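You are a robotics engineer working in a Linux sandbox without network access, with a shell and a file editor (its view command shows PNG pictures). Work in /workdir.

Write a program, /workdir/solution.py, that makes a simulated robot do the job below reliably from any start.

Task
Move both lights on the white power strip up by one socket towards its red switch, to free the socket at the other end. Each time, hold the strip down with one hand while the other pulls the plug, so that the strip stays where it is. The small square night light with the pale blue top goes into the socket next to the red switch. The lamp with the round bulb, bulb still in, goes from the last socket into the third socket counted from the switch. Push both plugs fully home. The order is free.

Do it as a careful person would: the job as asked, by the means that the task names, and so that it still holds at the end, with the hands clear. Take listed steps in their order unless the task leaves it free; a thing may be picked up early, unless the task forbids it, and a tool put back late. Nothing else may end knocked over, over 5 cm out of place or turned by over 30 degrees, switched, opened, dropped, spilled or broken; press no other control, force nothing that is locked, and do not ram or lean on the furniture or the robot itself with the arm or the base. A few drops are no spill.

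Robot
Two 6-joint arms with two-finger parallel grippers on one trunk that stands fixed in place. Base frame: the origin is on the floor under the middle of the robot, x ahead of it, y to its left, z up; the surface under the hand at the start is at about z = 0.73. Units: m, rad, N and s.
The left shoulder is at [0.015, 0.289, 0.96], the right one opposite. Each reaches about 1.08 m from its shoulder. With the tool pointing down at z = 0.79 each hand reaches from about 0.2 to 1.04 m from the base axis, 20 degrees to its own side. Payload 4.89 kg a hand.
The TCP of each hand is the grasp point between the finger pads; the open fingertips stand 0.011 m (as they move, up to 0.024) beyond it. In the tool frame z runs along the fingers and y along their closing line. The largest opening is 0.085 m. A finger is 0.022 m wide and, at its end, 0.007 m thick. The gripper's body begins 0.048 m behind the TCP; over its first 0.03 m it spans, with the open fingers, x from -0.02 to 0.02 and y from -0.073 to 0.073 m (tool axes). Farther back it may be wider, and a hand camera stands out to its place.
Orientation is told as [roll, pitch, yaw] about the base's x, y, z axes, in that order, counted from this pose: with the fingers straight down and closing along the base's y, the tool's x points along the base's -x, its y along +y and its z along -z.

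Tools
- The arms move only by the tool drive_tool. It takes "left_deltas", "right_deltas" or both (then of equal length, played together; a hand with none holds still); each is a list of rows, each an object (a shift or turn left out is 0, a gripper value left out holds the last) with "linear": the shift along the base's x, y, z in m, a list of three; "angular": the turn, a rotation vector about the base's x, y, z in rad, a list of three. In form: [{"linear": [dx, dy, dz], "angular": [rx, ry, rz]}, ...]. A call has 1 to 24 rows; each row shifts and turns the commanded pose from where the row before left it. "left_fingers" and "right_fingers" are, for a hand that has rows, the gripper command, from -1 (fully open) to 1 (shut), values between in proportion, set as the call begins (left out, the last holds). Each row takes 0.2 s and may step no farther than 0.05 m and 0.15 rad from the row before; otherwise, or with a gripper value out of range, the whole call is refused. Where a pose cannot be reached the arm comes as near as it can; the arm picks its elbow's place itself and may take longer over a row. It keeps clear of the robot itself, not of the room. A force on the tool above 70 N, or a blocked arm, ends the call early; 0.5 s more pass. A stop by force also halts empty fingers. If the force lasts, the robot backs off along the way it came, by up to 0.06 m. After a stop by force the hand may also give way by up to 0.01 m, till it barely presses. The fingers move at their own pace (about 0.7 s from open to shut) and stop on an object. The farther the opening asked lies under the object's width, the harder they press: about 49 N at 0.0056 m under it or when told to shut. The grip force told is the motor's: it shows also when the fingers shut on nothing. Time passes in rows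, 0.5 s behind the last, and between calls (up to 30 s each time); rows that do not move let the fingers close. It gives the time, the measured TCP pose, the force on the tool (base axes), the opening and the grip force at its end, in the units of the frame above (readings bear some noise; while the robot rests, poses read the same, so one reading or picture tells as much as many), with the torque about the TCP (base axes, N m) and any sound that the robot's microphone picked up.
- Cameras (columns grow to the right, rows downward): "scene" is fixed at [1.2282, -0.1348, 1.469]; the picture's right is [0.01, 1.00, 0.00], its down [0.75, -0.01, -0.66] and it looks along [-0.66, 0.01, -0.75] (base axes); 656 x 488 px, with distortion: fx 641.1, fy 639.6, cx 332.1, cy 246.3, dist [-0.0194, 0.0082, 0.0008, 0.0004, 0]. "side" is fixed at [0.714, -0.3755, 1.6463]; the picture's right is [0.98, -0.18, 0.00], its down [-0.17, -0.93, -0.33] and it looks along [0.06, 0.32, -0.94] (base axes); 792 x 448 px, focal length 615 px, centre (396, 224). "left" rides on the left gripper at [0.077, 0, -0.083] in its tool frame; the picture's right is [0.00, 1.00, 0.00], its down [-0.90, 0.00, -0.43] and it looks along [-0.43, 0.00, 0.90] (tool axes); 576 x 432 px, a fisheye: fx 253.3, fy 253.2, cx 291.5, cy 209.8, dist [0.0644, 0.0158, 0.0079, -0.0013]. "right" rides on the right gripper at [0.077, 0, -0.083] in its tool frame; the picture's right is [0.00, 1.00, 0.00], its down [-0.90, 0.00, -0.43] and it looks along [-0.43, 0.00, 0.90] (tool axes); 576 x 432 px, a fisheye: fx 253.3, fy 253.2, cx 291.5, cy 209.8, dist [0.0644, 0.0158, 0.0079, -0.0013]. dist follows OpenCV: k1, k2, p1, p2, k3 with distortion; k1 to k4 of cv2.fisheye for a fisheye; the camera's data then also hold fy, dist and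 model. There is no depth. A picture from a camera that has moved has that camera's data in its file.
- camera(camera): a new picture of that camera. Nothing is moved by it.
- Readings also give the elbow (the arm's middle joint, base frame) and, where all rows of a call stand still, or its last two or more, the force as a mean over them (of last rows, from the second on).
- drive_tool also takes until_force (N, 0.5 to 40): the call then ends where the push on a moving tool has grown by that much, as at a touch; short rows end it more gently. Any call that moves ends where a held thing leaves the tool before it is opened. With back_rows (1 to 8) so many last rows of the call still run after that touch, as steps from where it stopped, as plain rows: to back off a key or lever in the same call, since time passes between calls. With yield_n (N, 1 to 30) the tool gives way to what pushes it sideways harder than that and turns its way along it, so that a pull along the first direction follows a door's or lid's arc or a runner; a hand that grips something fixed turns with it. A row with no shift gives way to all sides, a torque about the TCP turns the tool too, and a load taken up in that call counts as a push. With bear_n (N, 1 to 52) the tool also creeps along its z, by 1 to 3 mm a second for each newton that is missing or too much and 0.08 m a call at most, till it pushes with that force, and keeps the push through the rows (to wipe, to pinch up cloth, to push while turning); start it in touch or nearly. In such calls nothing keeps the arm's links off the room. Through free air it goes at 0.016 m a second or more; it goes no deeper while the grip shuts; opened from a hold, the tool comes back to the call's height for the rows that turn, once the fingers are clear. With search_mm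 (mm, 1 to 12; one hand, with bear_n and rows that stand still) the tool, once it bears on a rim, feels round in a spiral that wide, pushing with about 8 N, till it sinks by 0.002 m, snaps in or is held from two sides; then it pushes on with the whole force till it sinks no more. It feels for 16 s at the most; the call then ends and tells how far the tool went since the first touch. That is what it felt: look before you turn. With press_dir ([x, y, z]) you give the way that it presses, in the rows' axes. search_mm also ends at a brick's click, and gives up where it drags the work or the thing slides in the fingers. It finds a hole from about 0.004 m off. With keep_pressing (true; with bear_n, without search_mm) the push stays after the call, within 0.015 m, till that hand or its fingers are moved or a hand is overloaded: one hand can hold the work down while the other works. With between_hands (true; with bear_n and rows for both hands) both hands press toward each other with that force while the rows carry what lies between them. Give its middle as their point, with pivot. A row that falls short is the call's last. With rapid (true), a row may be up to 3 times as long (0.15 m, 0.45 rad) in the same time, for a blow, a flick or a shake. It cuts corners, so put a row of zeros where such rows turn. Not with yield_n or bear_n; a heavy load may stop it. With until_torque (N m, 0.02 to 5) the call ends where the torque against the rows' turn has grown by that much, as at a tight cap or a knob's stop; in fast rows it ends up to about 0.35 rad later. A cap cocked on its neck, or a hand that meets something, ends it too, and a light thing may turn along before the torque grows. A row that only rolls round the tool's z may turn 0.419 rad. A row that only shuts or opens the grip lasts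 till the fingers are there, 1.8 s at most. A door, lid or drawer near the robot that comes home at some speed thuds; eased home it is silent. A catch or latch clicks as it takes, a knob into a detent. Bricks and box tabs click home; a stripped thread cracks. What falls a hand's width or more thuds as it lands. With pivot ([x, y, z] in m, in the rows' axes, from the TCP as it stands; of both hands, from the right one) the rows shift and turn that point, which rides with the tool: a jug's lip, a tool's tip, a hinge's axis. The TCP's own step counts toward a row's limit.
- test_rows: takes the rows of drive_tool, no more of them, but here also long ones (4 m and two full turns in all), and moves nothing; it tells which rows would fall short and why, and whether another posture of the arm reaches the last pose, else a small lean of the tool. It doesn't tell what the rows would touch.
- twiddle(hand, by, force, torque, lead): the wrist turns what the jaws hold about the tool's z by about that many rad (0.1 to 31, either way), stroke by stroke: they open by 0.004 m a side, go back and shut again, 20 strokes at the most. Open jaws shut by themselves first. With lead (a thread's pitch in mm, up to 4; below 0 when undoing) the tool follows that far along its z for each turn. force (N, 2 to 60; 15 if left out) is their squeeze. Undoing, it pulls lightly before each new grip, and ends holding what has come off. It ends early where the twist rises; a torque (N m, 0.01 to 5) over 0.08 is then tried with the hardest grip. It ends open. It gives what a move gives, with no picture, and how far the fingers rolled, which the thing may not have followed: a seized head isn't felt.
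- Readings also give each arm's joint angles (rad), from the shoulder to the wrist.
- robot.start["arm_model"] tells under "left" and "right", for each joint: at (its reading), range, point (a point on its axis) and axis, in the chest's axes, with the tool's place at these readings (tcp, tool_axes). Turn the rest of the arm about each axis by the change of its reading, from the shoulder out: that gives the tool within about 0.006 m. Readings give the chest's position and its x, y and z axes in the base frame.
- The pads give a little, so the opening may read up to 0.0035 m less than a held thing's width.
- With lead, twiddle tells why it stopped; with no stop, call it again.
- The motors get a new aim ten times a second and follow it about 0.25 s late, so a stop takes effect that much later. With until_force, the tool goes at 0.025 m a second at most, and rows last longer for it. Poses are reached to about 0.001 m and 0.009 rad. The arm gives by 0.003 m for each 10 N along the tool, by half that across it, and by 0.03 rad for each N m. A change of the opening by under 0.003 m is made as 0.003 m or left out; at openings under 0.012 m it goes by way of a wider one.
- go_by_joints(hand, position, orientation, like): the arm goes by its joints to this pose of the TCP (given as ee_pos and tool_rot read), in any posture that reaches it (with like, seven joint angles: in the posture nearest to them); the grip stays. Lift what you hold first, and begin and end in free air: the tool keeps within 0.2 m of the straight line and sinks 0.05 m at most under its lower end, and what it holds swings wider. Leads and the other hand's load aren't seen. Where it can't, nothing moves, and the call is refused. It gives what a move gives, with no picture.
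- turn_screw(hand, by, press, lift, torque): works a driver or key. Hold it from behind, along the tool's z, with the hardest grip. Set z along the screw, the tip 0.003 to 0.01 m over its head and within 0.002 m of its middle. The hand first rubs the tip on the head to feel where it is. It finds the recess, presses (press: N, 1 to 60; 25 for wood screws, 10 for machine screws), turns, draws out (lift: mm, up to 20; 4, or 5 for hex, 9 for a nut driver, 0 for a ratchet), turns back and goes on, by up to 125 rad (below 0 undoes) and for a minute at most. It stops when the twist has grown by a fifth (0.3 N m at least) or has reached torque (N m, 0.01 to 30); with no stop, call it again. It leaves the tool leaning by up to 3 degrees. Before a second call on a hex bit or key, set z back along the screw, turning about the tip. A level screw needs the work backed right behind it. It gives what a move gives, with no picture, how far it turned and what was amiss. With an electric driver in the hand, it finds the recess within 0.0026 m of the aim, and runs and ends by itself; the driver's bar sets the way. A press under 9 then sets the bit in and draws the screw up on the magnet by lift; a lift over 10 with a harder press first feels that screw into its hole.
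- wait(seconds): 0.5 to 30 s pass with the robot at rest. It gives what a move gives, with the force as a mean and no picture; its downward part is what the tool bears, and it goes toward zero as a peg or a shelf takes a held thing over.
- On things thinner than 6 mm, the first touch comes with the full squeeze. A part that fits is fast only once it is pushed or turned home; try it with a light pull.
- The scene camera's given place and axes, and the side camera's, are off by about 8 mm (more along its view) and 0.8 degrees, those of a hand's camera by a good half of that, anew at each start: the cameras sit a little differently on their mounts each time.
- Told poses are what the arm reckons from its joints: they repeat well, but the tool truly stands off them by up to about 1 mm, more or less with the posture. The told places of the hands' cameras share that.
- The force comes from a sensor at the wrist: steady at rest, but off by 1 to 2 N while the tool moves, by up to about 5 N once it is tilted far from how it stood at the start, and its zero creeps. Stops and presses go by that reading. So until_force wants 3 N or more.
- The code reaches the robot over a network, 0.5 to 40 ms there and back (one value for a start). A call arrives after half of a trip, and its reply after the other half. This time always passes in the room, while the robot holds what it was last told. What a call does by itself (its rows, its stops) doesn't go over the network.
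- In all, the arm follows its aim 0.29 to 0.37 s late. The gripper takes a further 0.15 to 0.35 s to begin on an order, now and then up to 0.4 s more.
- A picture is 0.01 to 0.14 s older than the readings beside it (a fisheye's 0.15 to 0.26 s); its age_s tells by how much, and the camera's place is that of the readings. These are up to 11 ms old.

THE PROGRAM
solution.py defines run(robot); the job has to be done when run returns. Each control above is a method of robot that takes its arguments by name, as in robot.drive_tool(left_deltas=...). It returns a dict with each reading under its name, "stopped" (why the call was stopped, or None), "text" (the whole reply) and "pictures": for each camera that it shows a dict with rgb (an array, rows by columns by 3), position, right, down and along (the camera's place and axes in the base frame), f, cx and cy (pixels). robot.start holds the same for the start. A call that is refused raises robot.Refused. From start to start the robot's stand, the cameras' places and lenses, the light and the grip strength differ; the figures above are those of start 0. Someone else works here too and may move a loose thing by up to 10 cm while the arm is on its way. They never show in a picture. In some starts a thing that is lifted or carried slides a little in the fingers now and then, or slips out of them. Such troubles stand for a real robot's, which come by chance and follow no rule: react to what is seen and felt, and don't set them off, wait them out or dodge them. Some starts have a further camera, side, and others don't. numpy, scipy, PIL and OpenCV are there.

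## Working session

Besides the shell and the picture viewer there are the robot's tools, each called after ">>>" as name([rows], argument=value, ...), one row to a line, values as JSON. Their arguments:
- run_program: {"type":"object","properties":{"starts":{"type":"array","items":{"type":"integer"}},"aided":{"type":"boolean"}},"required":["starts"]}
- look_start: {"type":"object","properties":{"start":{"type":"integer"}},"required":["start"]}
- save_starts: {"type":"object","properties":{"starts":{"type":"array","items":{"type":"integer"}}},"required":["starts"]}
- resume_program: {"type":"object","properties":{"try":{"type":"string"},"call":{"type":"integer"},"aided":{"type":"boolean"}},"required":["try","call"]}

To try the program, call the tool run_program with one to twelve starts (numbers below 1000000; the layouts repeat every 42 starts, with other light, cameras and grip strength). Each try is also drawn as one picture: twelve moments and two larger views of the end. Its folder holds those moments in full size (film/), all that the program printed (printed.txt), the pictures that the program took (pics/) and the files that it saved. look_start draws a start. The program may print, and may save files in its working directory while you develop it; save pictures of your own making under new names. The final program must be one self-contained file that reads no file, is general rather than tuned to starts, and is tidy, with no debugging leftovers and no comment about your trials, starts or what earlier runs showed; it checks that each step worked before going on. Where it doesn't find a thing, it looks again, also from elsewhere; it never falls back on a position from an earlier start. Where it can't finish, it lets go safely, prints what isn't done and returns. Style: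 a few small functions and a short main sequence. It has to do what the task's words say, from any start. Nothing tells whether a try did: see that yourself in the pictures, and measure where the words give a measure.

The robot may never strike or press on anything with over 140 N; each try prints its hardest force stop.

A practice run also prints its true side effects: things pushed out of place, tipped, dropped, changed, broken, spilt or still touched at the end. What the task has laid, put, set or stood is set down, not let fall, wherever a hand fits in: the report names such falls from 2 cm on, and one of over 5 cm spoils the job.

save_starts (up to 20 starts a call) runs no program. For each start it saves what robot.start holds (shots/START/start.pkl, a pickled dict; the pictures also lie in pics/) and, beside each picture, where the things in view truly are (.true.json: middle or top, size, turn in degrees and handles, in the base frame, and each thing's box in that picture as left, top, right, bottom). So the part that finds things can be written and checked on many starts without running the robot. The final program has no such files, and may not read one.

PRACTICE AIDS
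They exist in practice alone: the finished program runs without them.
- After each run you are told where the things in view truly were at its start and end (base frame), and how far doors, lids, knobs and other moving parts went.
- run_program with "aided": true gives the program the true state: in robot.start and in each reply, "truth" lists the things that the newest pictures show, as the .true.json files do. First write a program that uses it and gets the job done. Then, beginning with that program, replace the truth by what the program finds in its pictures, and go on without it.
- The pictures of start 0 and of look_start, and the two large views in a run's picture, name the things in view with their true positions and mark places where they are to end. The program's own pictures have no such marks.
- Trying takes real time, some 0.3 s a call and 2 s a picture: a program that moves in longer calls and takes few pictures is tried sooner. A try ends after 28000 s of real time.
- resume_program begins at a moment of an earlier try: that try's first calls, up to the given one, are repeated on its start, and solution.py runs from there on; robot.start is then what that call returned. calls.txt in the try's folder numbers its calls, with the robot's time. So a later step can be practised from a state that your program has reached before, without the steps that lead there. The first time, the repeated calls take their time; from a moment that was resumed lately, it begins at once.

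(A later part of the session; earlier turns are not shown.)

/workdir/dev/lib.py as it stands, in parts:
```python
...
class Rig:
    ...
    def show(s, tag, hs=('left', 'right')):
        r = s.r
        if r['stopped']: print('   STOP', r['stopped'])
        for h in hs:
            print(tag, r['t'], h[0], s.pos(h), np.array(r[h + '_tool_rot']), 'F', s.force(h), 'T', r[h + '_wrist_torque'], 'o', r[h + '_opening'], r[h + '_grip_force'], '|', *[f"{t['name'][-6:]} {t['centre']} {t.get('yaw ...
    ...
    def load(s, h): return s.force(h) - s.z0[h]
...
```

```bash
cd /workdir; grep -A100 '^grip.* r ' $(ls -d runs/*/ | tail -1)log.txt | sed 's/holder.*//; s/ o 0.*|.*light/ L/' | cut -c1-150
```

```text
grip 20.9 r [ 0.824  -0.1303  0.8011] [ 0.    -0.532  0.003] F [ 0.4 -4.   2.6] T [0.16, 0.0, 0.14] L [0.825, -0.13, 0.77] -90.0 0; 
pull 21.8 r [ 0.8243 -0.1303  0.8011] [ 0.    -0.527  0.004] F [-1.  -1.4 -7.2] T [0.17, 0.02, 0.13] L [0.825, -0.13, 0.77] -90.0 0; 
pull 22.7 r [ 0.8243 -0.1305  0.8011] [ 0.002 -0.527  0.004] F [ -0.8   1.1 -14.4] T [0.17, 0.1, 0.13] L [0.825, -0.13, 0.77] -90.0 0; 
rock14 23.6 r [ 0.8248 -0.1324  0.8015] [ 0.033 -0.52  -0.012] F [ -2.    0.3 -15.9] T [-0.02, 0.12, 0.08] L [0.825, -0.131, 0.771] -90.0 2; 
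rock14 24.7 r [ 0.8245 -0.129   0.8021] [-0.026 -0.523  0.017] F [ -1.8  -0.4 -16.9] T [0.43, 0.08, 0.14] L [0.825, -0.129, 0.771] -90.0 1; 
rock14 25.6 r [ 0.8247 -0.1304  0.8021] [-0.002 -0.524  0.005] F [ -2.7   0.5 -15. ] T [0.13, 0.15, 0.12] L [0.825, -0.13, 0.771] -90.0 0; 
pivot
rock14 26.5 r [ 0.8247 -0.1337  0.8027] [ 0.063 -0.52  -0.026] F [ -2.4  -1.6 -15.2] T [-0.14, 0.14, 0.1] L [0.825, -0.132, 0.772] -90.0 3; 
rock14 27.6 r [ 0.8246 -0.1271  0.8037] [-0.058 -0.522  0.033] F [ -2.8  -0.2 -10.7] T [0.44, 0.08, 0.11] L [0.825, -0.129, 0.773] -90.0 3; 
rock14 28.5 r [ 0.8242 -0.1303  0.8041] [-0.003 -0.529  0.007] F [-2.4  0.4 -8.2] T [0.01, 0.22, 0.11] L [0.825, -0.13, 0.773] -90.0 0; 
pivot
pull 29.4 r [ 0.8241 -0.1304  0.8041] [ 0.    -0.529  0.005] F [  0.4  -0.9 -13.6] T [0.04, 0.05, 0.11] L [0.825, -0.13, 0.773] -90.0 0; 
pull 30.4 r [ 0.8242 -0.1305  0.8041] [ 0.    -0.529  0.005] F [  0.1  -1.1 -16.3] T [0.08, 0.02, 0.12] L [0.825, -0.13, 0.773] -90.0 0; 
rock18 31.2 r [ 0.8244 -0.1319  0.8043] [ 0.028 -0.523 -0.009] F [ -0.7  -1.9 -16.6] T [-0.11, 0.13, 0.11] L [0.825, -0.131, 0.774] -90.0 1; 
rock18 32.4 r [ 0.8247 -0.129   0.8049] [-0.025 -0.525  0.016] F [ -0.3   0.2 -17.1] T [0.34, 0.09, 0.12] L [0.825, -0.129, 0.774] -90.0 1; 
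rock18 33.3 r [ 0.8243 -0.1304  0.8055] [ 0.002 -0.527  0.003] F [ -0.8  -1.2 -15.9] T [0.14, 0.11, 0.15] L [0.825, -0.13, 0.774] -90.0 0; 
pivot
pull 34.2 r [ 0.8243 -0.1305  0.8055] [ 0.002 -0.527  0.003] F [ -0.5  -1.4 -14.3] T [0.13, 0.1, 0.13] L [0.825, -0.13, 0.774] -90.0 0; 
pull 35.1 r [ 0.8243 -0.1305  0.8055] [ 0.002 -0.527  0.003] F [ -0.1  -1.5 -16.6] T [0.18, 0.08, 0.14] L [0.825, -0.13, 0.774] -90.0 0; 
rock18 36.0 r [ 0.8245 -0.1336  0.806 ] [ 0.062 -0.526 -0.028] F [ -0.7  -3.3 -15.8] T [-0.02, 0.07, 0.12] L [0.825, -0.132, 0.775] -90.0 3; 
rock18 37.1 r [ 0.8242 -0.1268  0.8095] [-0.065 -0.529  0.037] F [ 2.9 -0.4 -8.3] T [0.18, -0.28, 0.1] L [0.825, -0.128, 0.779] -90.0 3; 
rock18 38.0 r [ 0.8239 -0.13    0.8103] [-0.002 -0.532  0.005] F [-0.9 -1.4 -0.8] T [0.13, 0.03, 0.12] L [0.825, -0.13, 0.779] -90.0 0; 
pivot
out 41.0 l [ 0.8236 -0.0481  0.7953] [ 0.038 -0.649 -1.421] F [ 2.9 -1.6 53.6] T [-0.21, 0.07, -0.08] L [0.825, -0.13, 0.784] -90.0 0; 
out 41.0 r [ 0.824  -0.1309  0.815 ] [ 0.007 -0.524  0.   ] F [-0.6 -1.4  0.4] T [0.15, 0.06, 0.13] L [0.825, -0.13, 0.784] -90.0 0; 
push 41.9 r [ 0.8239 -0.1308  0.814 ] [ 0.007 -0.524  0.   ] F [-1.4 -1.2  4.4] T [0.12, 0.2, 0.12] L [0.825, -0.13, 0.783] -90.0 0; 
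[139.8314 147.5446 155.4983] []
push 42.9 r [ 0.8236 -0.1305  0.8136] [ 0.005 -0.525  0.002] F [-1.9 -1.9  6.7] T [0.12, 0.16, 0.14] L [0.825, -0.13, 0.783] -90.0 0; 
[130.4286 137.6109 145.004 ] []
push 43.8 r [ 0.8236 -0.1302  0.8125] [ 0.005 -0.527  0.002] F [-1.4 -2.6  8.8] T [0.05, 0.22, 0.12] L [0.825, -0.13, 0.782] -90.0 1; 
[126.6846 133.5811 140.9949] []
push 44.7 r [ 0.8236 -0.1305  0.8105] [ 0.009 -0.53   0.001] F [-0.8 -0.9  9.3] T [0.15, 0.14, 0.12] L [0.825, -0.13, 0.779] -90.0 1; 
[136.5846 144.1    152.092 ] []
push 45.6 r [ 0.8234 -0.1305  0.8077] [ 0.007 -0.532  0.   ] F [ 0.6 -1.7  7.6] T [0.16, 0.04, 0.13] L [0.825, -0.13, 0.777] -90.0 1; 
[138.5354 146.1526 154.12  ] []
push 46.5 r [ 0.8235 -0.1306  0.8069] [ 0.009 -0.531  0.   ] F [-0.6 -1.2 11.4] T [0.22, 0.17, 0.15] L [0.825, -0.13, 0.776] -90.0 1; 
[126.0429 132.9149 140.1177] []
push 47.5 r [ 0.8233 -0.1304  0.8069] [ 0.007 -0.534  0.   ] F [-0.7 -2.4 16.1] T [0.11, 0.17, 0.14] L [0.825, -0.13, 0.776] -90.0 1; 
[140.78   148.3989 156.284 ] []
push 48.4 r [ 0.8233 -0.1303  0.8063] [ 0.008 -0.532  0.   ] F [-2.1 -1.3 18.7] T [0.16, 0.24, 0.14] L [0.825, -0.13, 0.775] -90.0 1; 
[131.9103 139.168  146.6931] []
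push 49.3 r [ 0.8231 -0.1302  0.8063] [ 0.007 -0.536  0.   ] F [-2.4 -2.7 22.9] T [0.04, 0.19, 0.13] L [0.825, -0.13, 0.775] -90.0 1; 
[137.8046 145.2766 152.968 ] []
push 50.2 r [ 0.823  -0.1304  0.8047] [ 0.011 -0.541 -0.002] F [-0.5 -1.5 23.8] T [0.12, 0.15, 0.12] L [0.824, -0.13, 0.774] -90.0 1; 
[135.1166 142.3154 149.8463] []
push 51.2 r [ 0.8228 -0.1303  0.8017] [ 0.011 -0.541 -0.002] F [ 0.7 -1.2 23.9] T [0.12, 0.08, 0.12] L [0.824, -0.13, 0.771] -90.0 1; 
[151.556  210.5394 240.4583] ['heard: snap']
push 52.1 r [ 0.823  -0.1304  0.801 ] [ 0.012 -0.539 -0.002] F [-2.  -0.3 28.3] T [0.14, 0.17, 0.11] L [0.825, -0.13, 0.77] -90.0 1; 
[157.5394 218.8709 241.7794] []
push 53.0 r [ 0.823  -0.1304  0.801 ] [ 0.01  -0.541 -0.002] F [-0.6 -2.  31.8] T [0.15, 0.28, 0.13] L [0.825, -0.13, 0.77] -90.0 1; 
[144.2103 200.6806 230.3069] []
push 54.0 r [ 0.823  -0.1304  0.801 ] [ 0.01  -0.543 -0.002] F [-1.4 -2.1 37. ] T [0.06, 0.31, 0.11] L [0.825, -0.13, 0.77] -90.0 1; 
[149.3394 206.948  236.8971] []
```

```bash
cd /workdir
cat > dev/geo.py <<'E'
import numpy as np, cv2, pickle, glob, json
def project(pic, P):
    q = (np.asarray(P, float) - pic['position']) @ np.array([pic['right'], pic['down'], pic['along']]).T
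    r = np.hypot(q[..., 0], q[..., 1]) + 1e-12
    d = pic.get('dist', np.zeros(5))
    if pic.get('model') == 'fisheye':
        a = np.arctan2(r, q[..., 2]); s = a * np.polyval([*d[3::-1], 1], a * a) / r
    else:
        a = r / q[..., 2]; s = (1 + d[0] * a**2 + d[1] * a**4) / q[..., 2]
    return q[..., :2] * s[..., None] * [pic['f'], pic.get('fy', pic['f'])] + [pic['cx'], pic['cy']]
def ortho(pic, c, z, L=0.16, W=0.05, res=0.00025):
    ys = np.arange(-L, L, res); xs = np.arange(-W, W, res)
    Y, X = np.meshgrid(ys, xs)
    uv = project(pic, np.stack([X + c[0], Y + c[1], X * 0 + z], -1)).astype(np.float32)
    return cv2.remap(pic['rgb'], uv[..., 0], uv[..., 1], cv2.INTER_CUBIC)
E
cat > dev/t1.py <<'E'
import sys; sys.path.insert(0,'dev')
from geo import *
rows=[];tiles=[]
C=[(0.875,-0.13),(0.825,-0.18),(0.825,-0.13)]
for i in range(30):
    s=pickle.load(open(f'shots/{i}/start.pkl','rb'))
    for c in ('scene','side'):
        im=ortho(s['pictures'][c],C[i%3],0.775,0.16,0.07,0.0016); tiles.append(im[:87,:200])
for d in sorted(glob.glob('runs/009_*')):
    for e in pickle.load(open(d+'/data.pkl','rb')):
        if e['tag']=='view0':
            c=C[int(d[-1])%3]; tiles.append(ortho(e['pic'],c,0.775,0.16,0.07,0.0016)[:87,:200])
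while len(tiles)%7: tiles.append(tiles[0]*0)
W=np.vstack([np.hstack(tiles[k:k+7]) for k in range(0,len(tiles),7)])
cv2.imwrite('pics/a.jpg',W[...,::-1],[1,92])
E
python3 dev/t1.py
```

```text
(no output)
```

View /workdir/pics/a.jpg

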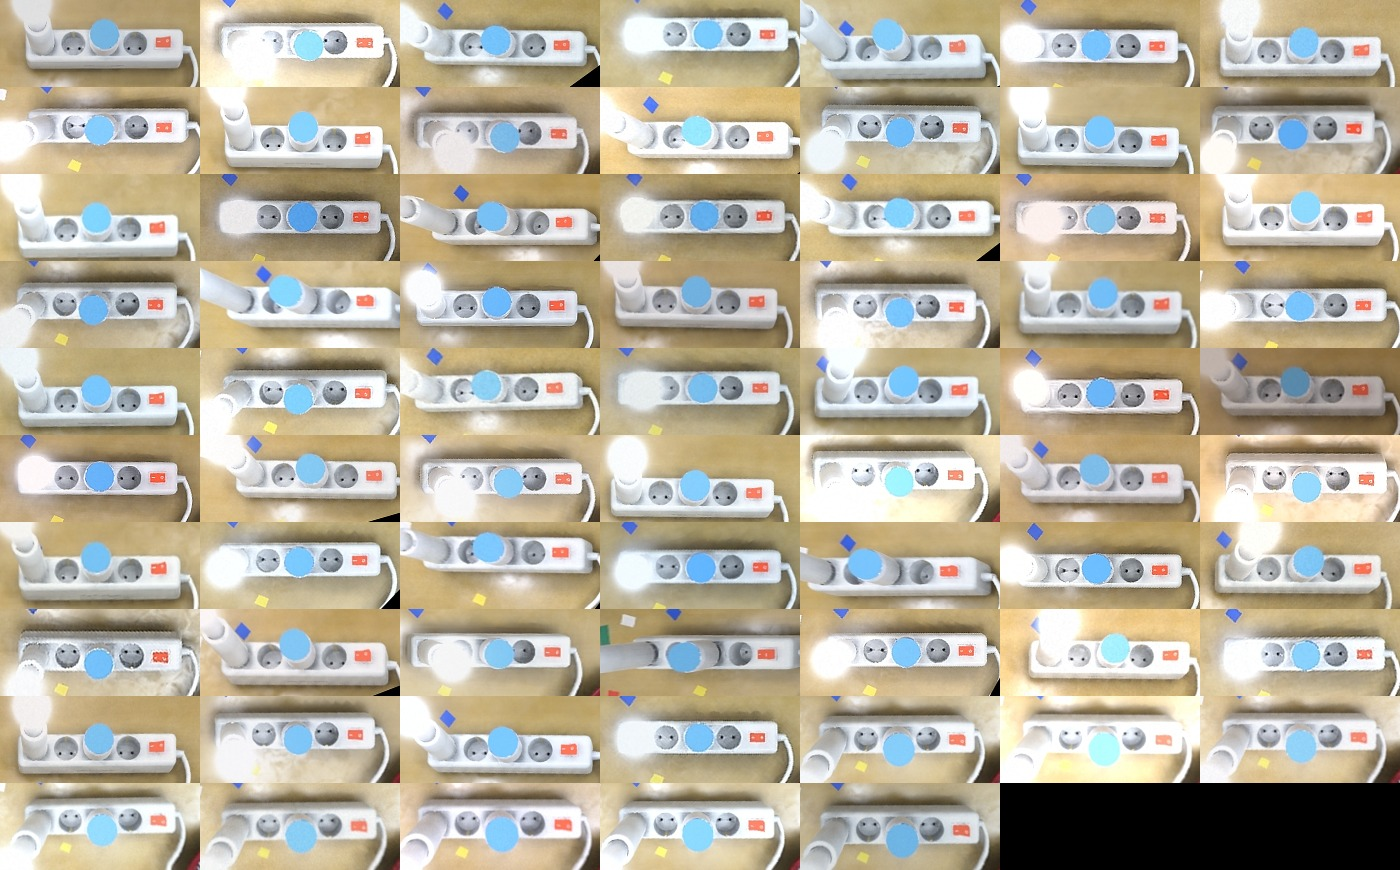

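```bash
cd /workdir; cat > dev/show.py <<'E'
import pickle,sys,numpy as np,cv2
D=pickle.load(open(sys.argv[1]+'/data.pkl','rb'))
if len(sys.argv)<3: print([(i,e['tag'],e['cam']) for i,e in enumerate(D)]); sys.exit()
cols=int(sys.argv[2]); ims=[D[int(i)]['pic']['rgb'][20:400,40:540] for i in sys.argv[3:]]
while len(ims)%cols: ims.append(ims[0]*0)
cv2.imwrite('pics/a.jpg',np.vstack([np.hstack(ims[k:k+cols]) for k in range(0,len(ims),cols)])[...,::-1],[1,92])
E
python3 dev/show.py runs/009_start2;  python3 dev/show.py runs/009_start2 3 0 1 4 7 8 9 13 17 18
```

```text
[(0, 'view-75', 'right'), (1, 'view75', 'right'), (2, 'view0', 'right'), (3, 'begin', 'right'), (4, 'pre', 'right'), (5, 'grip', 'right'), (6, 'out', 'right'), (7, 'away', 'right'), (8, 'over', 'right'), (9, 'over', 'left'), (10, 'home', 'right'), (11, 'back', 'right'), (12, 'begin', 'right'), (13, 'pre', 'right'), (14, 'grip', 'right'), (15, 'out', 'right'), (16, 'away', 'right'), (17, 'over', 'right'), (18, 'over', 'left'), (19, 'home', 'right'), (20, 'back', 'right'), (21, 'end', 'right')]
```

View /workdir/pics/a.jpg

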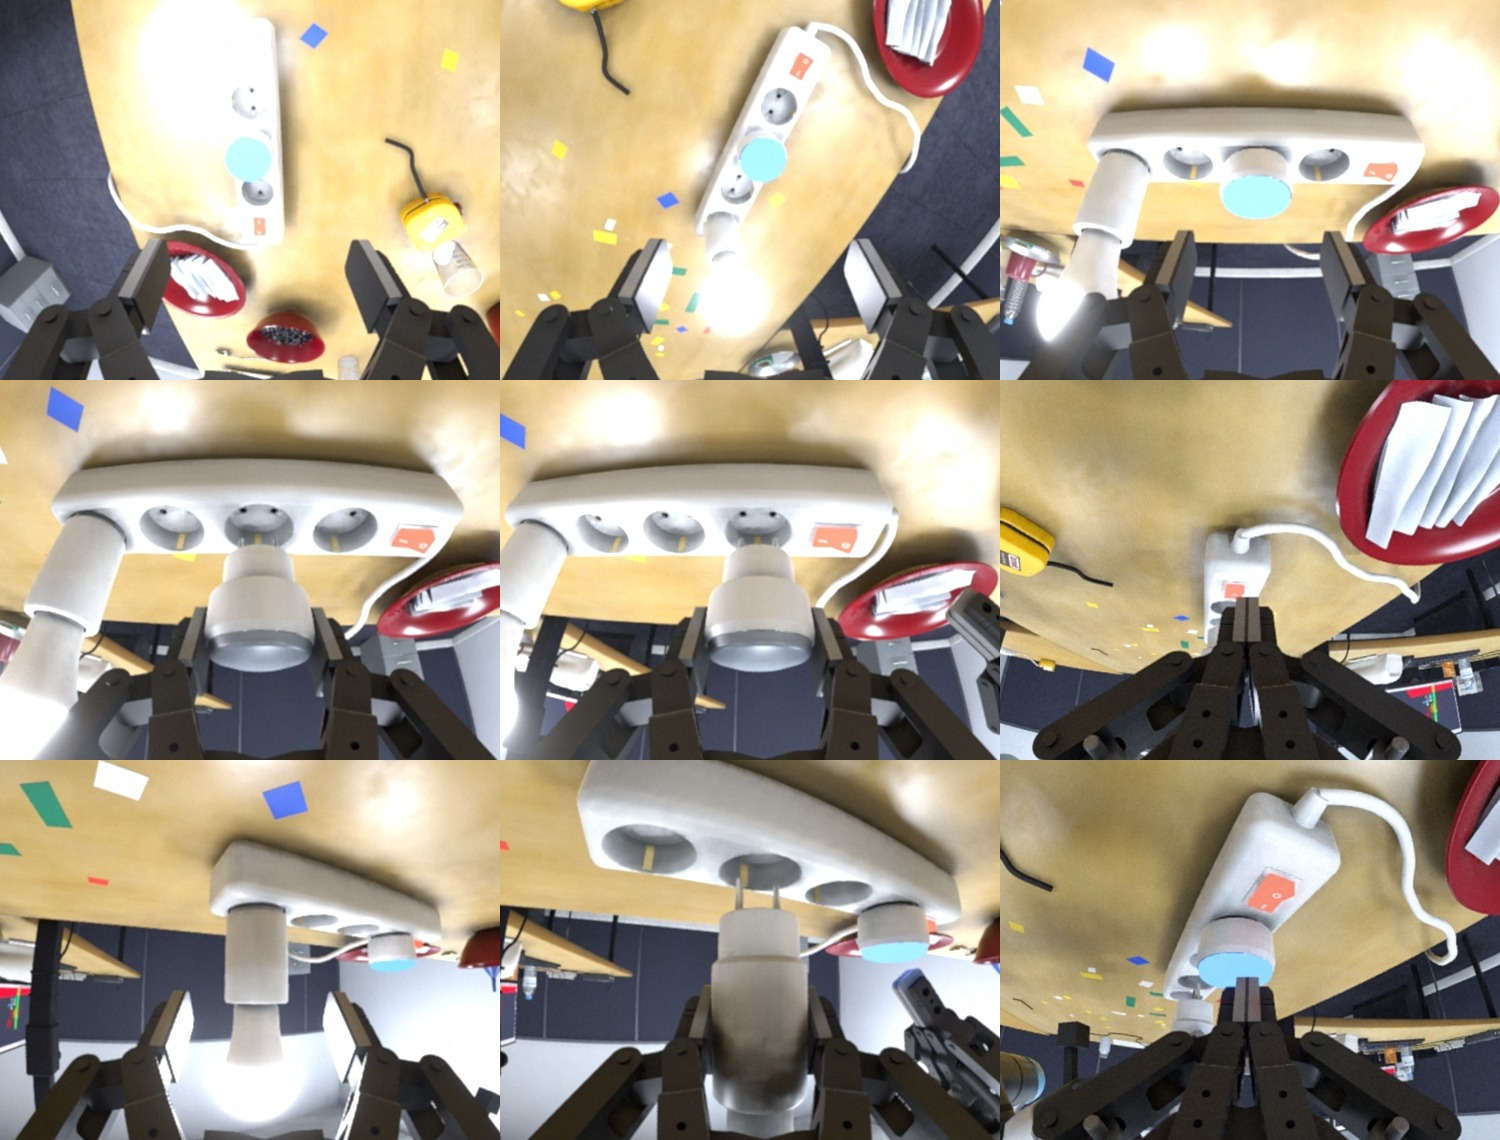

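```bash
cd /workdir
cat > dev/vis.py <<'E'
import itertools
import cv2
import numpy as np
from scipy.optimize import least_squares
from scipy.spatial.transform import Rotation

UP = np.array([0.0, 0.0, 1.0])
PITCH = 0.051
SOCKET_R = 0.0195
TOP_R, TOP_H = 0.0235, 0.035
SWITCH_AT, SWITCH_H = 0.097, 0.004
CELL = 0.001


def socket_at(number):
    return (2 - number) * PITCH


def on_strip(strip, along, height=0.0):
    x, y, z, heading = strip
    return np.array([x + along * np.cos(heading), y + along * np.sin(heading), z + height])


def project(picture, points, mount=np.zeros(6)):
    axes = np.array([picture['right'], picture['down'], picture['along']])
    axes = Rotation.from_rotvec(mount[3:]).as_matrix() @ axes
    q = (points - picture['position']) @ axes.T + mount[:3]
    r = np.hypot(q[..., 0], q[..., 1]) + 1e-12
    k = picture.get('dist', np.zeros(4))
    if picture.get('model') == 'fisheye':
        a = np.arctan2(r, q[..., 2])
        bent = a * np.polyval([*k[3::-1], 1], a * a)
    else:
        a = r / np.maximum(q[..., 2], 1e-3)
        bent = a * np.polyval([k[1], k[0], 1], np.minimum(a * a, 1))
    focal = [picture['f'], picture.get('fy', picture['f'])]
    return q[..., :2] * (bent / r)[..., None] * focal + [picture['cx'], picture['cy']]


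def plan_view(picture, mount, corner, size):
    rows, cols = np.mgrid[:size[0], :size[1]]
    points = corner + CELL * np.stack([rows, cols, 0 * rows], -1)
    pixels = np.clip(project(picture, points, mount), -9, 9999).astype(np.float32)
    return cv2.remap(picture['rgb'].astype(np.float32), pixels, None, cv2.INTER_LINEAR, borderMode=cv2.BORDER_REPLICATE)


def circles(image, radius, soft, least):
    image = cv2.GaussianBlur(image, (0, 0), 0.7)
    slope = np.array(np.gradient(image))
    slope /= np.hypot(*slope) + soft
    n = int(radius / CELL) + 3
    offset = np.mgrid[-n:n + 1, -n:n + 1]
    far = np.hypot(*offset) + 1e-9
    ring = np.exp(-(far - radius / CELL) ** 2 / 1.2)
    score = sum(cv2.filter2D(s, -1, o / far * ring / ring.sum()) for s, o in zip(slope, offset))
    peaks = np.argwhere((score == cv2.dilate(score, np.ones((15, 15)))) & (score > least))
    found = []
    for i, j in peaks[np.argsort(-score[tuple(peaks.T)])][:12]:
        near = score[i - 1:i + 2, j - 1:j + 2]
        if near.shape == (3, 3):
            shift = [(a - c) / (2 * (a - 2 * b + c) - 1e-9) for a, b, c in (near[:, 1], near[1])]
            found.append((np.add([i, j], shift), score[i, j]))
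    return found


def red_spots(view):
    r, g, b = np.moveaxis(view, -1, 0)
    mask = ((r - g > 75) & (r - b > 75) & (r > 150) & (g - b < 0.45 * (r - b))).astype(np.uint8)
    outlines, _ = cv2.findContours(mask, cv2.RETR_EXTERNAL, cv2.CHAIN_APPROX_NONE)
    found = []
    for outline in outlines:
        m = cv2.moments(cv2.convexHull(outline))
        if 120 < m['m00'] * (CELL / 0.001) ** 2 < 650:
            found.append((np.array([m['m01'], m['m10']]) / m['m00'], 0.5))
    return found


def landmarks(picture, mount, middle, span, empty, night_light):
    size = (2 * np.array(span) / CELL).astype(int)
    corner = middle - [*span, 0]
    def view(height):
        return plan_view(picture, mount, corner + height * UP, size)
    def placed(found, along, height):
        return [(along, height, corner + [*(cell * CELL), height], score) for cell, score in found]
    marks = placed(red_spots(view(SWITCH_H)), SWITCH_AT, SWITCH_H)
    rims = circles(view(0).mean(-1), SOCKET_R, SOFT, 0.15)
    for number in empty:
        marks += placed(rims, socket_at(number), 0.0)
    if night_light:
        tops = circles(view(TOP_H) @ np.float32([1, -0.5, -0.5]), TOP_R, 12, 0.3)
        marks += placed(tops, socket_at(night_light), TOP_H)
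    return marks
SOFT = 10


def match(marks, slack):
    along = np.array([m[0] for m in marks])
    place = np.array([m[2][:2] for m in marks])
    score = np.array([m[3] for m in marks])
    best = (0, None, [])
    for i, j in itertools.permutations(range(len(marks)), 2):
        gap, step = along[j] - along[i], place[j] - place[i]
        if gap <= 0 or abs(np.hypot(*step) - gap) > slack:
            continue
        way = step / np.hypot(*step)
        origin = (place[i] + place[j] - (along[i] + along[j]) * way) / 2
        miss = np.hypot(*(origin + along[:, None] * way - place).T)
        worth = score * np.clip(1 - 0.5 * (miss / slack) ** 2, 0, 1) * (miss < slack)
        used = [max(np.flatnonzero(along == a), key=worth.__getitem__) for a in set(along)]
        used = [k for k in used if worth[k] > 0]
        if worth[used].sum() > best[0]:
            best = (worth[used].sum(), (*origin, np.arctan2(way[1], way[0])), [marks[k] for k in used])
    return best
E
cat > dev/t2.py <<'E'
import sys,pickle,time; sys.path.insert(0,'dev')
from vis import *
import vis
np.set_printoptions(precision=1,suppress=True,linewidth=200)
C=[(0.875,-0.13),(0.825,-0.18),(0.825,-0.13)]
for i in range(30):
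    s=pickle.load(open(f'shots/{i}/start.pkl','rb'));o=[]
    for c in s['pictures']:
        t=time.time()
        m=landmarks(s['pictures'][c],np.zeros(6),np.array([0.7,0,0.77]),(0.4,0.6),(1,3),2)
        sc,p,u=match(m,0.007) if m else (0,None,[])
        o.append(f"{c[:2]} {sc:.2f} n{len(u)} "+(f"{(np.array(p[:2])-C[i%3])*1e3} {np.degrees(p[2]):.0f}" if p else ''))
    print(i,' | '.join(o))
print(time.time()-t)
E
python3 dev/t2.py
```

```text
0 sc 2.19 n4 [-3.4  5.4] 90 | ri 0.63 n2 [164.7 -21.3] 44 | le 0.81 n2 [ 1.6 -5.7] 90 | si 2.02 n4 [-2.   6.1] 90
1 sc 2.27 n4 [0.2 1.5] 89 | ri 0.78 n2 [ 48.6 -71.8] -15 | le 1.04 n2 [5.5 4.2] 91 | si 2.32 n4 [-15.8  10.3] 90
2 sc 2.02 n4 [ 4.2 -5.8] 91 | ri 0.68 n2 [-40.5 -71.3] 147 | le 0.77 n2 [-2.4  2. ] 91 | si 2.40 n4 [ 2.3 -6.9] 90
3 sc 2.35 n4 [9.5 1.5] 90 | ri 0.97 n2 [-5.5 -4.4] 90 | le 0.90 n2 [-1.7  5.9] 90 | si 2.19 n4 [-5.5  6. ] 90
4 sc 2.28 n4 [10.3  4.7] 89 | ri 0.48 n2 [ -5.  548.3] -179 | le 1.02 n2 [-0.2  3.5] 90 | si 2.02 n4 [ 4.2 -2.2] 90
5 sc 2.18 n4 [7.5 6.4] 90 | ri 0.94 n2 [-4.9 -2.6] 90 | le 1.78 n4 [ 1.3 -3.7] 90 | si 2.37 n4 [-5.5 -0.2] 90
6 sc 2.44 n4 [13.1 -3. ] 89 | ri 0.83 n2 [-46.5 -36.1] 168 | le 0.53 n2 [116.6 215.9] 74 | si 2.38 n4 [ -3.2 -11.6] 90
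7 sc 2.25 n4 [15.4 -5. ] 90 | ri 0.64 n2 [ 58.4 503. ] 118 | le 1.29 n3 [ 0.9 -3. ] 90 | si 2.46 n4 [-2.   0.1] 90
8 sc 1.90 n4 [6.1 7.1] 90 | ri 0.00 n0  | le 0.00 n0  | si 2.36 n4 [-3.1  5.3] 90
9 sc 2.24 n4 [-3.5  8.9] 90 | ri 1.35 n3 [-3.9 -7.8] 90 | le 0.79 n2 [-1.7 -7.4] 89 | si 2.12 n4 [ 0.1 -5. ] 90
10 sc 2.37 n4 [-2.5  5.5] 90 | ri 1.66 n4 [ -2.8 -15.8] 90 | le 1.12 n3 [-3.   2.3] -90 | si 2.32 n4 [-0.1 -8. ] 90
11 sc 1.91 n4 [-7.8  5.2] 90 | ri 1.02 n2 [2.8 7.6] 89 | le 0.84 n2 [-9.1  3.3] -90 | si 2.46 n4 [ 0.2 -6.1] 90
12 sc 2.30 n4 [-8.1 -6.3] 89 | ri 1.29 n3 [-2.1  0.1] 88 | le 0.79 n2 [-97.1  87.7] 6 | si 2.33 n4 [ 3.5 -6. ] 90
13 sc 2.23 n4 [-2.6  1.2] 90 | ri 0.91 n2 [1.9 2.8] 91 | le 0.85 n2 [-1.9 -0.3] 90 | si 2.28 n4 [0.8 4.4] 90
14 sc 2.33 n4 [10.9 -5.3] 91 | ri 1.63 n4 [-1.6 -3.6] 90 | le 0.78 n2 [-9.2 -2.6] 89 | si 2.38 n4 [2.5 2.5] 90
15 sc 2.17 n4 [ -4.9 -10.8] 91 | ri 1.72 n4 [ -5.3 -14.7] 90 | le 1.08 n2 [ -0.  -10.3] 91 | si 2.14 n4 [-6.4 -1.2] 90
16 sc 2.38 n4 [-3.8 -2.2] 90 | ri 0.78 n2 [-9.9 -0.4] 95 | le 0.77 n2 [ 65.2 182.4] -8 | si 2.39 n4 [4.4 1. ] 90
17 sc 2.07 n4 [-4.4 -1.1] 90 | ri 0.62 n2 [16.7 97.2] 65 | le 1.04 n2 [-7.1 -2.8] 92 | si 2.44 n4 [-2.8 -4.1] 90
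18 sc 2.33 n4 [-7.5 21.6] 89 | ri 0.00 n0  | le 0.86 n2 [-6.  15.7] -90 | si 2.08 n4 [0.7 4.8] 90
19 sc 2.43 n4 [ 20.7 -11.6] 89 | ri 1.00 n2 [-0.2  1.8] 90 | le 0.78 n2 [ 90.8 147.3] -147 | si 2.12 n4 [-6. -8.] 90
20 sc 2.27 n4 [-3.5 -1.9] 90 | ri 1.00 n2 [-6.3  0.2] 91 | le 0.77 n2 [-6.  -7.3] 90 | si 2.33 n4 [0.9 9. ] 90
21 sc 2.27 n4 [ 4.  -3.5] 91 | ri 0.00 n0  | le 0.87 n2 [-11.   12.2] 95 | si 2.34 n4 [-8.7 -1.9] 90
22 sc 2.09 n4 [-23.6  -1.5] 89 | ri 1.04 n2 [7.3 7.1] 90 | le 0.78 n2 [ 86.3 266.8] 13 | si 2.39 n4 [ 1.6 -0.9] 90
23 sc 1.76 n4 [  8.1 -21.4] 90 | ri 1.46 n4 [-7.3 -5.2] 85 | le 0.91 n2 [-12.6   5.2] 96 | si 2.44 n4 [ 6.1 -2. ] 90
24 sc 2.28 n4 [3.  2.8] 90 | ri 1.50 n3 [0.8 1.8] 90 | le 0.51 n2 [ 71.  203.4] 22 | si 2.29 n4 [ 6.6 -1.3] 90
25 sc 2.25 n4 [3.  1.2] 90 | ri 1.03 n3 [-1.6 -0.3] -90 | le 0.78 n2 [ 87.6 142.7] -147 | si 1.64 n3 [ -2.5 -12.9] 89
26 sc 1.53 n4 [ 0.7 11.1] 92 | ri 0.78 n2 [-56.5 -43.1] 173 | le 0.95 n2 [6.7 4.1] 91 | si 2.36 n4 [-3.4  9.4] 90
27 sc 2.09 n4 [ 2.4 16.8] 89 | ri 1.53 n4 [-3.8 -7.4] 90 | le 1.00 n3 [-5.   5.7] -90 | si 2.21 n4 [2.7 6.4] 90
28 sc 2.32 n4 [10.6 -5.1] 90 | ri 1.03 n2 [-0.5 -2.9] 90 | le 1.12 n3 [ 7.1 -3.7] 90 | si 2.30 n4 [-7.9 -8. ] 90
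29 sc 2.42 n4 [13.3 11.2] 89 | ri 1.79 n4 [  3. -10.] 90 | le 0.86 n2 [ 2.7 -4.2] 91 | si 2.27 n4 [-4.3 -4.7] 90
0.3216521739959717
```

```bash
cd /workdir; echo ------; cat dev/vis.py; echo ------; cat dev/lib.py
```

```text
------
import itertools
import cv2
import numpy as np
from scipy.optimize import least_squares
from scipy.spatial.transform import Rotation

UP = np.array([0.0, 0.0, 1.0])
PITCH = 0.051
SOCKET_R = 0.0195
TOP_R, TOP_H = 0.0235, 0.035
SWITCH_AT, SWITCH_H = 0.097, 0.004
CELL = 0.001


def socket_at(number):
    return (2 - number) * PITCH


def on_strip(strip, along, height=0.0):
    x, y, z, heading = strip
    return np.array([x + along * np.cos(heading), y + along * np.sin(heading), z + height])


def project(picture, points, mount=np.zeros(6)):
    axes = np.array([picture['right'], picture['down'], picture['along']])
    axes = Rotation.from_rotvec(mount[3:]).as_matrix() @ axes
    q = (points - picture['position']) @ axes.T + mount[:3]
    r = np.hypot(q[..., 0], q[..., 1]) + 1e-12
    k = picture.get('dist', np.zeros(4))
    if picture.get('model') == 'fisheye':
        a = np.arctan2(r, q[..., 2])
        bent = a * np.polyval([*k[3::-1], 1], a * a)
    else:
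        a = r / np.maximum(q[..., 2], 1e-3)
        bent = a * np.polyval([k[1], k[0], 1], np.minimum(a * a, 1))
    focal = [picture['f'], picture.get('fy', picture['f'])]
    return q[..., :2] * (bent / r)[..., None] * focal + [picture['cx'], picture['cy']]


def plan_view(picture, mount, corner, size):
    rows, cols = np.mgrid[:size[0], :size[1]]
    points = corner + CELL * np.stack([rows, cols, 0 * rows], -1)
    pixels = np.clip(project(picture, points, mount), -9, 9999).astype(np.float32)
    return cv2.remap(picture['rgb'].astype(np.float32), pixels, None, cv2.INTER_LINEAR, borderMode=cv2.BORDER_REPLICATE)


def circles(image, radius, soft, least):
    image = cv2.GaussianBlur(image, (0, 0), 0.7)
    slope = np.array(np.gradient(image))
    slope /= np.hypot(*slope) + soft
    n = int(radius / CELL) + 3
    offset = np.mgrid[-n:n + 1, -n:n + 1]
    far = np.hypot(*offset) + 1e-9
    ring = np.exp(-(far - radius / CELL) ** 2 / 1.2)
    score = sum(cv2.filter2D(s, -1, o / far * ring / ring.sum()) for s, o in zip(slope, offset))
    peaks = np.argwhere((score == cv2.dilate(score, np.ones((15, 15)))) & (score > least))
    found = []
    for i, j in peaks[np.argsort(-score[tuple(peaks.T)])][:12]:
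        near = score[i - 1:i + 2, j - 1:j + 2]
        if near.shape == (3, 3):
            shift = [(a - c) / (2 * (a - 2 * b + c) - 1e-9) for a, b, c in (near[:, 1], near[1])]
            found.append((np.add([i, j], shift), score[i, j]))
    return found


def red_spots(view):
    r, g, b = np.moveaxis(view, -1, 0)
    mask = ((r - g > 75) & (r - b > 75) & (r > 150) & (g - b < 0.45 * (r - b))).astype(np.uint8)
    outlines, _ = cv2.findContours(mask, cv2.RETR_EXTERNAL, cv2.CHAIN_APPROX_NONE)
    found = []
    for outline in outlines:
        m = cv2.moments(cv2.convexHull(outline))
        if 120 < m['m00'] * (CELL / 0.001) ** 2 < 650:
            found.append((np.array([m['m01'], m['m10']]) / m['m00'], 0.5))
    return found


def landmarks(picture, mount, middle, span, empty, night_light):
    size = (2 * np.array(span) / CELL).astype(int)
    corner = middle - [*span, 0]
    def view(height):
        return plan_view(picture, mount, corner + height * UP, size)
    def placed(found, along, height):
        return [(along, height, corner + [*(cell * CELL), height], score) for cell, score in found]
    marks = placed(red_spots(view(SWITCH_H)), SWITCH_AT, SWITCH_H)
    rims = circles(view(0).mean(-1), SOCKET_R, SOFT, 0.15)
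    for number in empty:
        marks += placed(rims, socket_at(number), 0.0)
    if night_light:
        tops = circles(view(TOP_H) @ np.float32([1, -0.5, -0.5]), TOP_R, 12, 0.3)
        marks += placed(tops, socket_at(night_light), TOP_H)
    return marks
SOFT = 10


def match(marks, slack):
    along = np.array([m[0] for m in marks])
    place = np.array([m[2][:2] for m in marks])
    score = np.array([m[3] for m in marks])
    best = (0, None, [])
    for i, j in itertools.permutations(range(len(marks)), 2):
        gap, step = along[j] - along[i], place[j] - place[i]
        if gap <= 0 or abs(np.hypot(*step) - gap) > slack:
            continue
        way = step / np.hypot(*step)
        origin = (place[i] + place[j] - (along[i] + along[j]) * way) / 2
        miss = np.hypot(*(origin + along[:, None] * way - place).T)
        worth = score * np.clip(1 - 0.5 * (miss / slack) ** 2, 0, 1) * (miss < slack)
        used = [max(np.flatnonzero(along == a), key=worth.__getitem__) for a in set(along)]
        used = [k for k in used if worth[k] > 0]
        if worth[used].sum() > best[0]:
            best = (worth[used].sum(), (*origin, np.arctan2(way[1], way[0])), [marks[k] for k in used])
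    return best
------
import time
import numpy as np
from scipy.spatial.transform import Rotation as Rot
np.set_printoptions(precision=4, suppress=True, linewidth=200)
R0 = np.diag([-1.0, 1.0, -1.0])
UP = np.array([0, 0, 1.0])

def lean(az, tilt):
    return Rot.from_euler('yz', [-tilt, az], degrees=True).as_matrix() @ R0

class Rig:
    def __init__(s, robot):
        s.robot = robot; s.r = robot.start
    def pos(s, h): return np.array(s.r[h + '_ee_pos'])
    def rot(s, h): return Rot.from_euler('xyz', s.r[h + '_tool_rot']).as_matrix() @ R0
    def force(s, h): return np.array(s.r[h + '_contact_force'])
    def show(s, tag, hs=('left', 'right')):
        r = s.r
        if r['stopped']: print('   STOP', r['stopped'])
        for h in hs:
            print(tag, r['t'], h[0], s.pos(h), np.array(r[h + '_tool_rot']), 'F', s.force(h), 'T', r[h + '_wrist_torque'], 'o', r[h + '_opening'], r[h + '_grip_force'], '|', *[f"{t['name'][-6:]} {t['centre']} {t.get('yaw')} {t.get('tilt')};" for t in r.get('truth', []) if t['name'] in ('power strip', 'plug-in night light', 'plug-in lamp holder')])
    def drive(s, **k):
        s.r = s.robot.drive_tool(**k); return s.r
    def rows(s, h, p, R, n):
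        d = (np.array(p) - s.pos(h)) / n
        w = np.zeros(3) if R is None else Rot.from_matrix(R @ s.rot(h).T).as_rotvec() / n
        return [{'linear': d.tolist(), 'angular': w.tolist()}] * n
    def go(s, step=0.04, turn=0.13, extra={}, **goals):
        n = 1
        for h, (p, R) in goals.items():
            r = s.rows(h, p, R, 1)[0]
            n = max(n, int(np.ceil(np.linalg.norm(r['linear']) / step)), int(np.ceil(np.linalg.norm(r['angular']) / turn)))
        rows = {h + '_deltas': s.rows(h, p, R, n) for h, (p, R) in goals.items()}
        for i in range(0, n, 24):
            s.drive(**{k: v[i:i + 24] for k, v in rows.items()}, **extra)
            if s.r['stopped']: break
        return s.r
    def shift(s, h, d, n=1, still=0, **k):
        return s.drive(**{h + '_deltas': [{'linear': (np.array(d) / n).tolist()}] * n + [{}] * still}, **k)
    def grip(s, h, w, n=1):
        return s.drive(**{h + '_deltas': [{}] * n, h + '_fingers': float(np.clip(1 - 2 * w / 0.085, -1, 1))})
    def cam(s, c):
        r = s.robot.camera(camera=c)
        s.last = r
        return r['pictures'][c]
    def truth(s, c='scene'):
        r = s.last = s.robot.camera(camera=c)
        print('   T', *[f"{t['name'][-6:]} {t['centre']} {t.get('yaw')} {t.get('tilt')};" for t in r.get('truth', []) if t['name'] in ('power strip', 'plug-in night light', 'plug-in lamp holder')])
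    def zero(s, h):
        s.drive(**{h + '_deltas': [{}] * 2})
        if not hasattr(s, 'z0'): s.z0 = {}
        s.z0[h] = s.force(h)
    def load(s, h): return s.force(h) - s.z0[h]
    def press(s, h, target, tag='press', most=0.007):
        for i in range(14):
            f = s.load(h)
            if abs(f[2] - target) < 2 and np.hypot(*f[:2]) < 1.5: break
            dz = np.clip((f[2] - target) * 0.0005, -most, most)
            s.shift(h, [f[0] * 0.0003, f[1] * 0.0003, dz], 1); s.show(tag, [h])

def find(r, name):
    return [t for t in r['truth'] if t['name'] == name][0]
```

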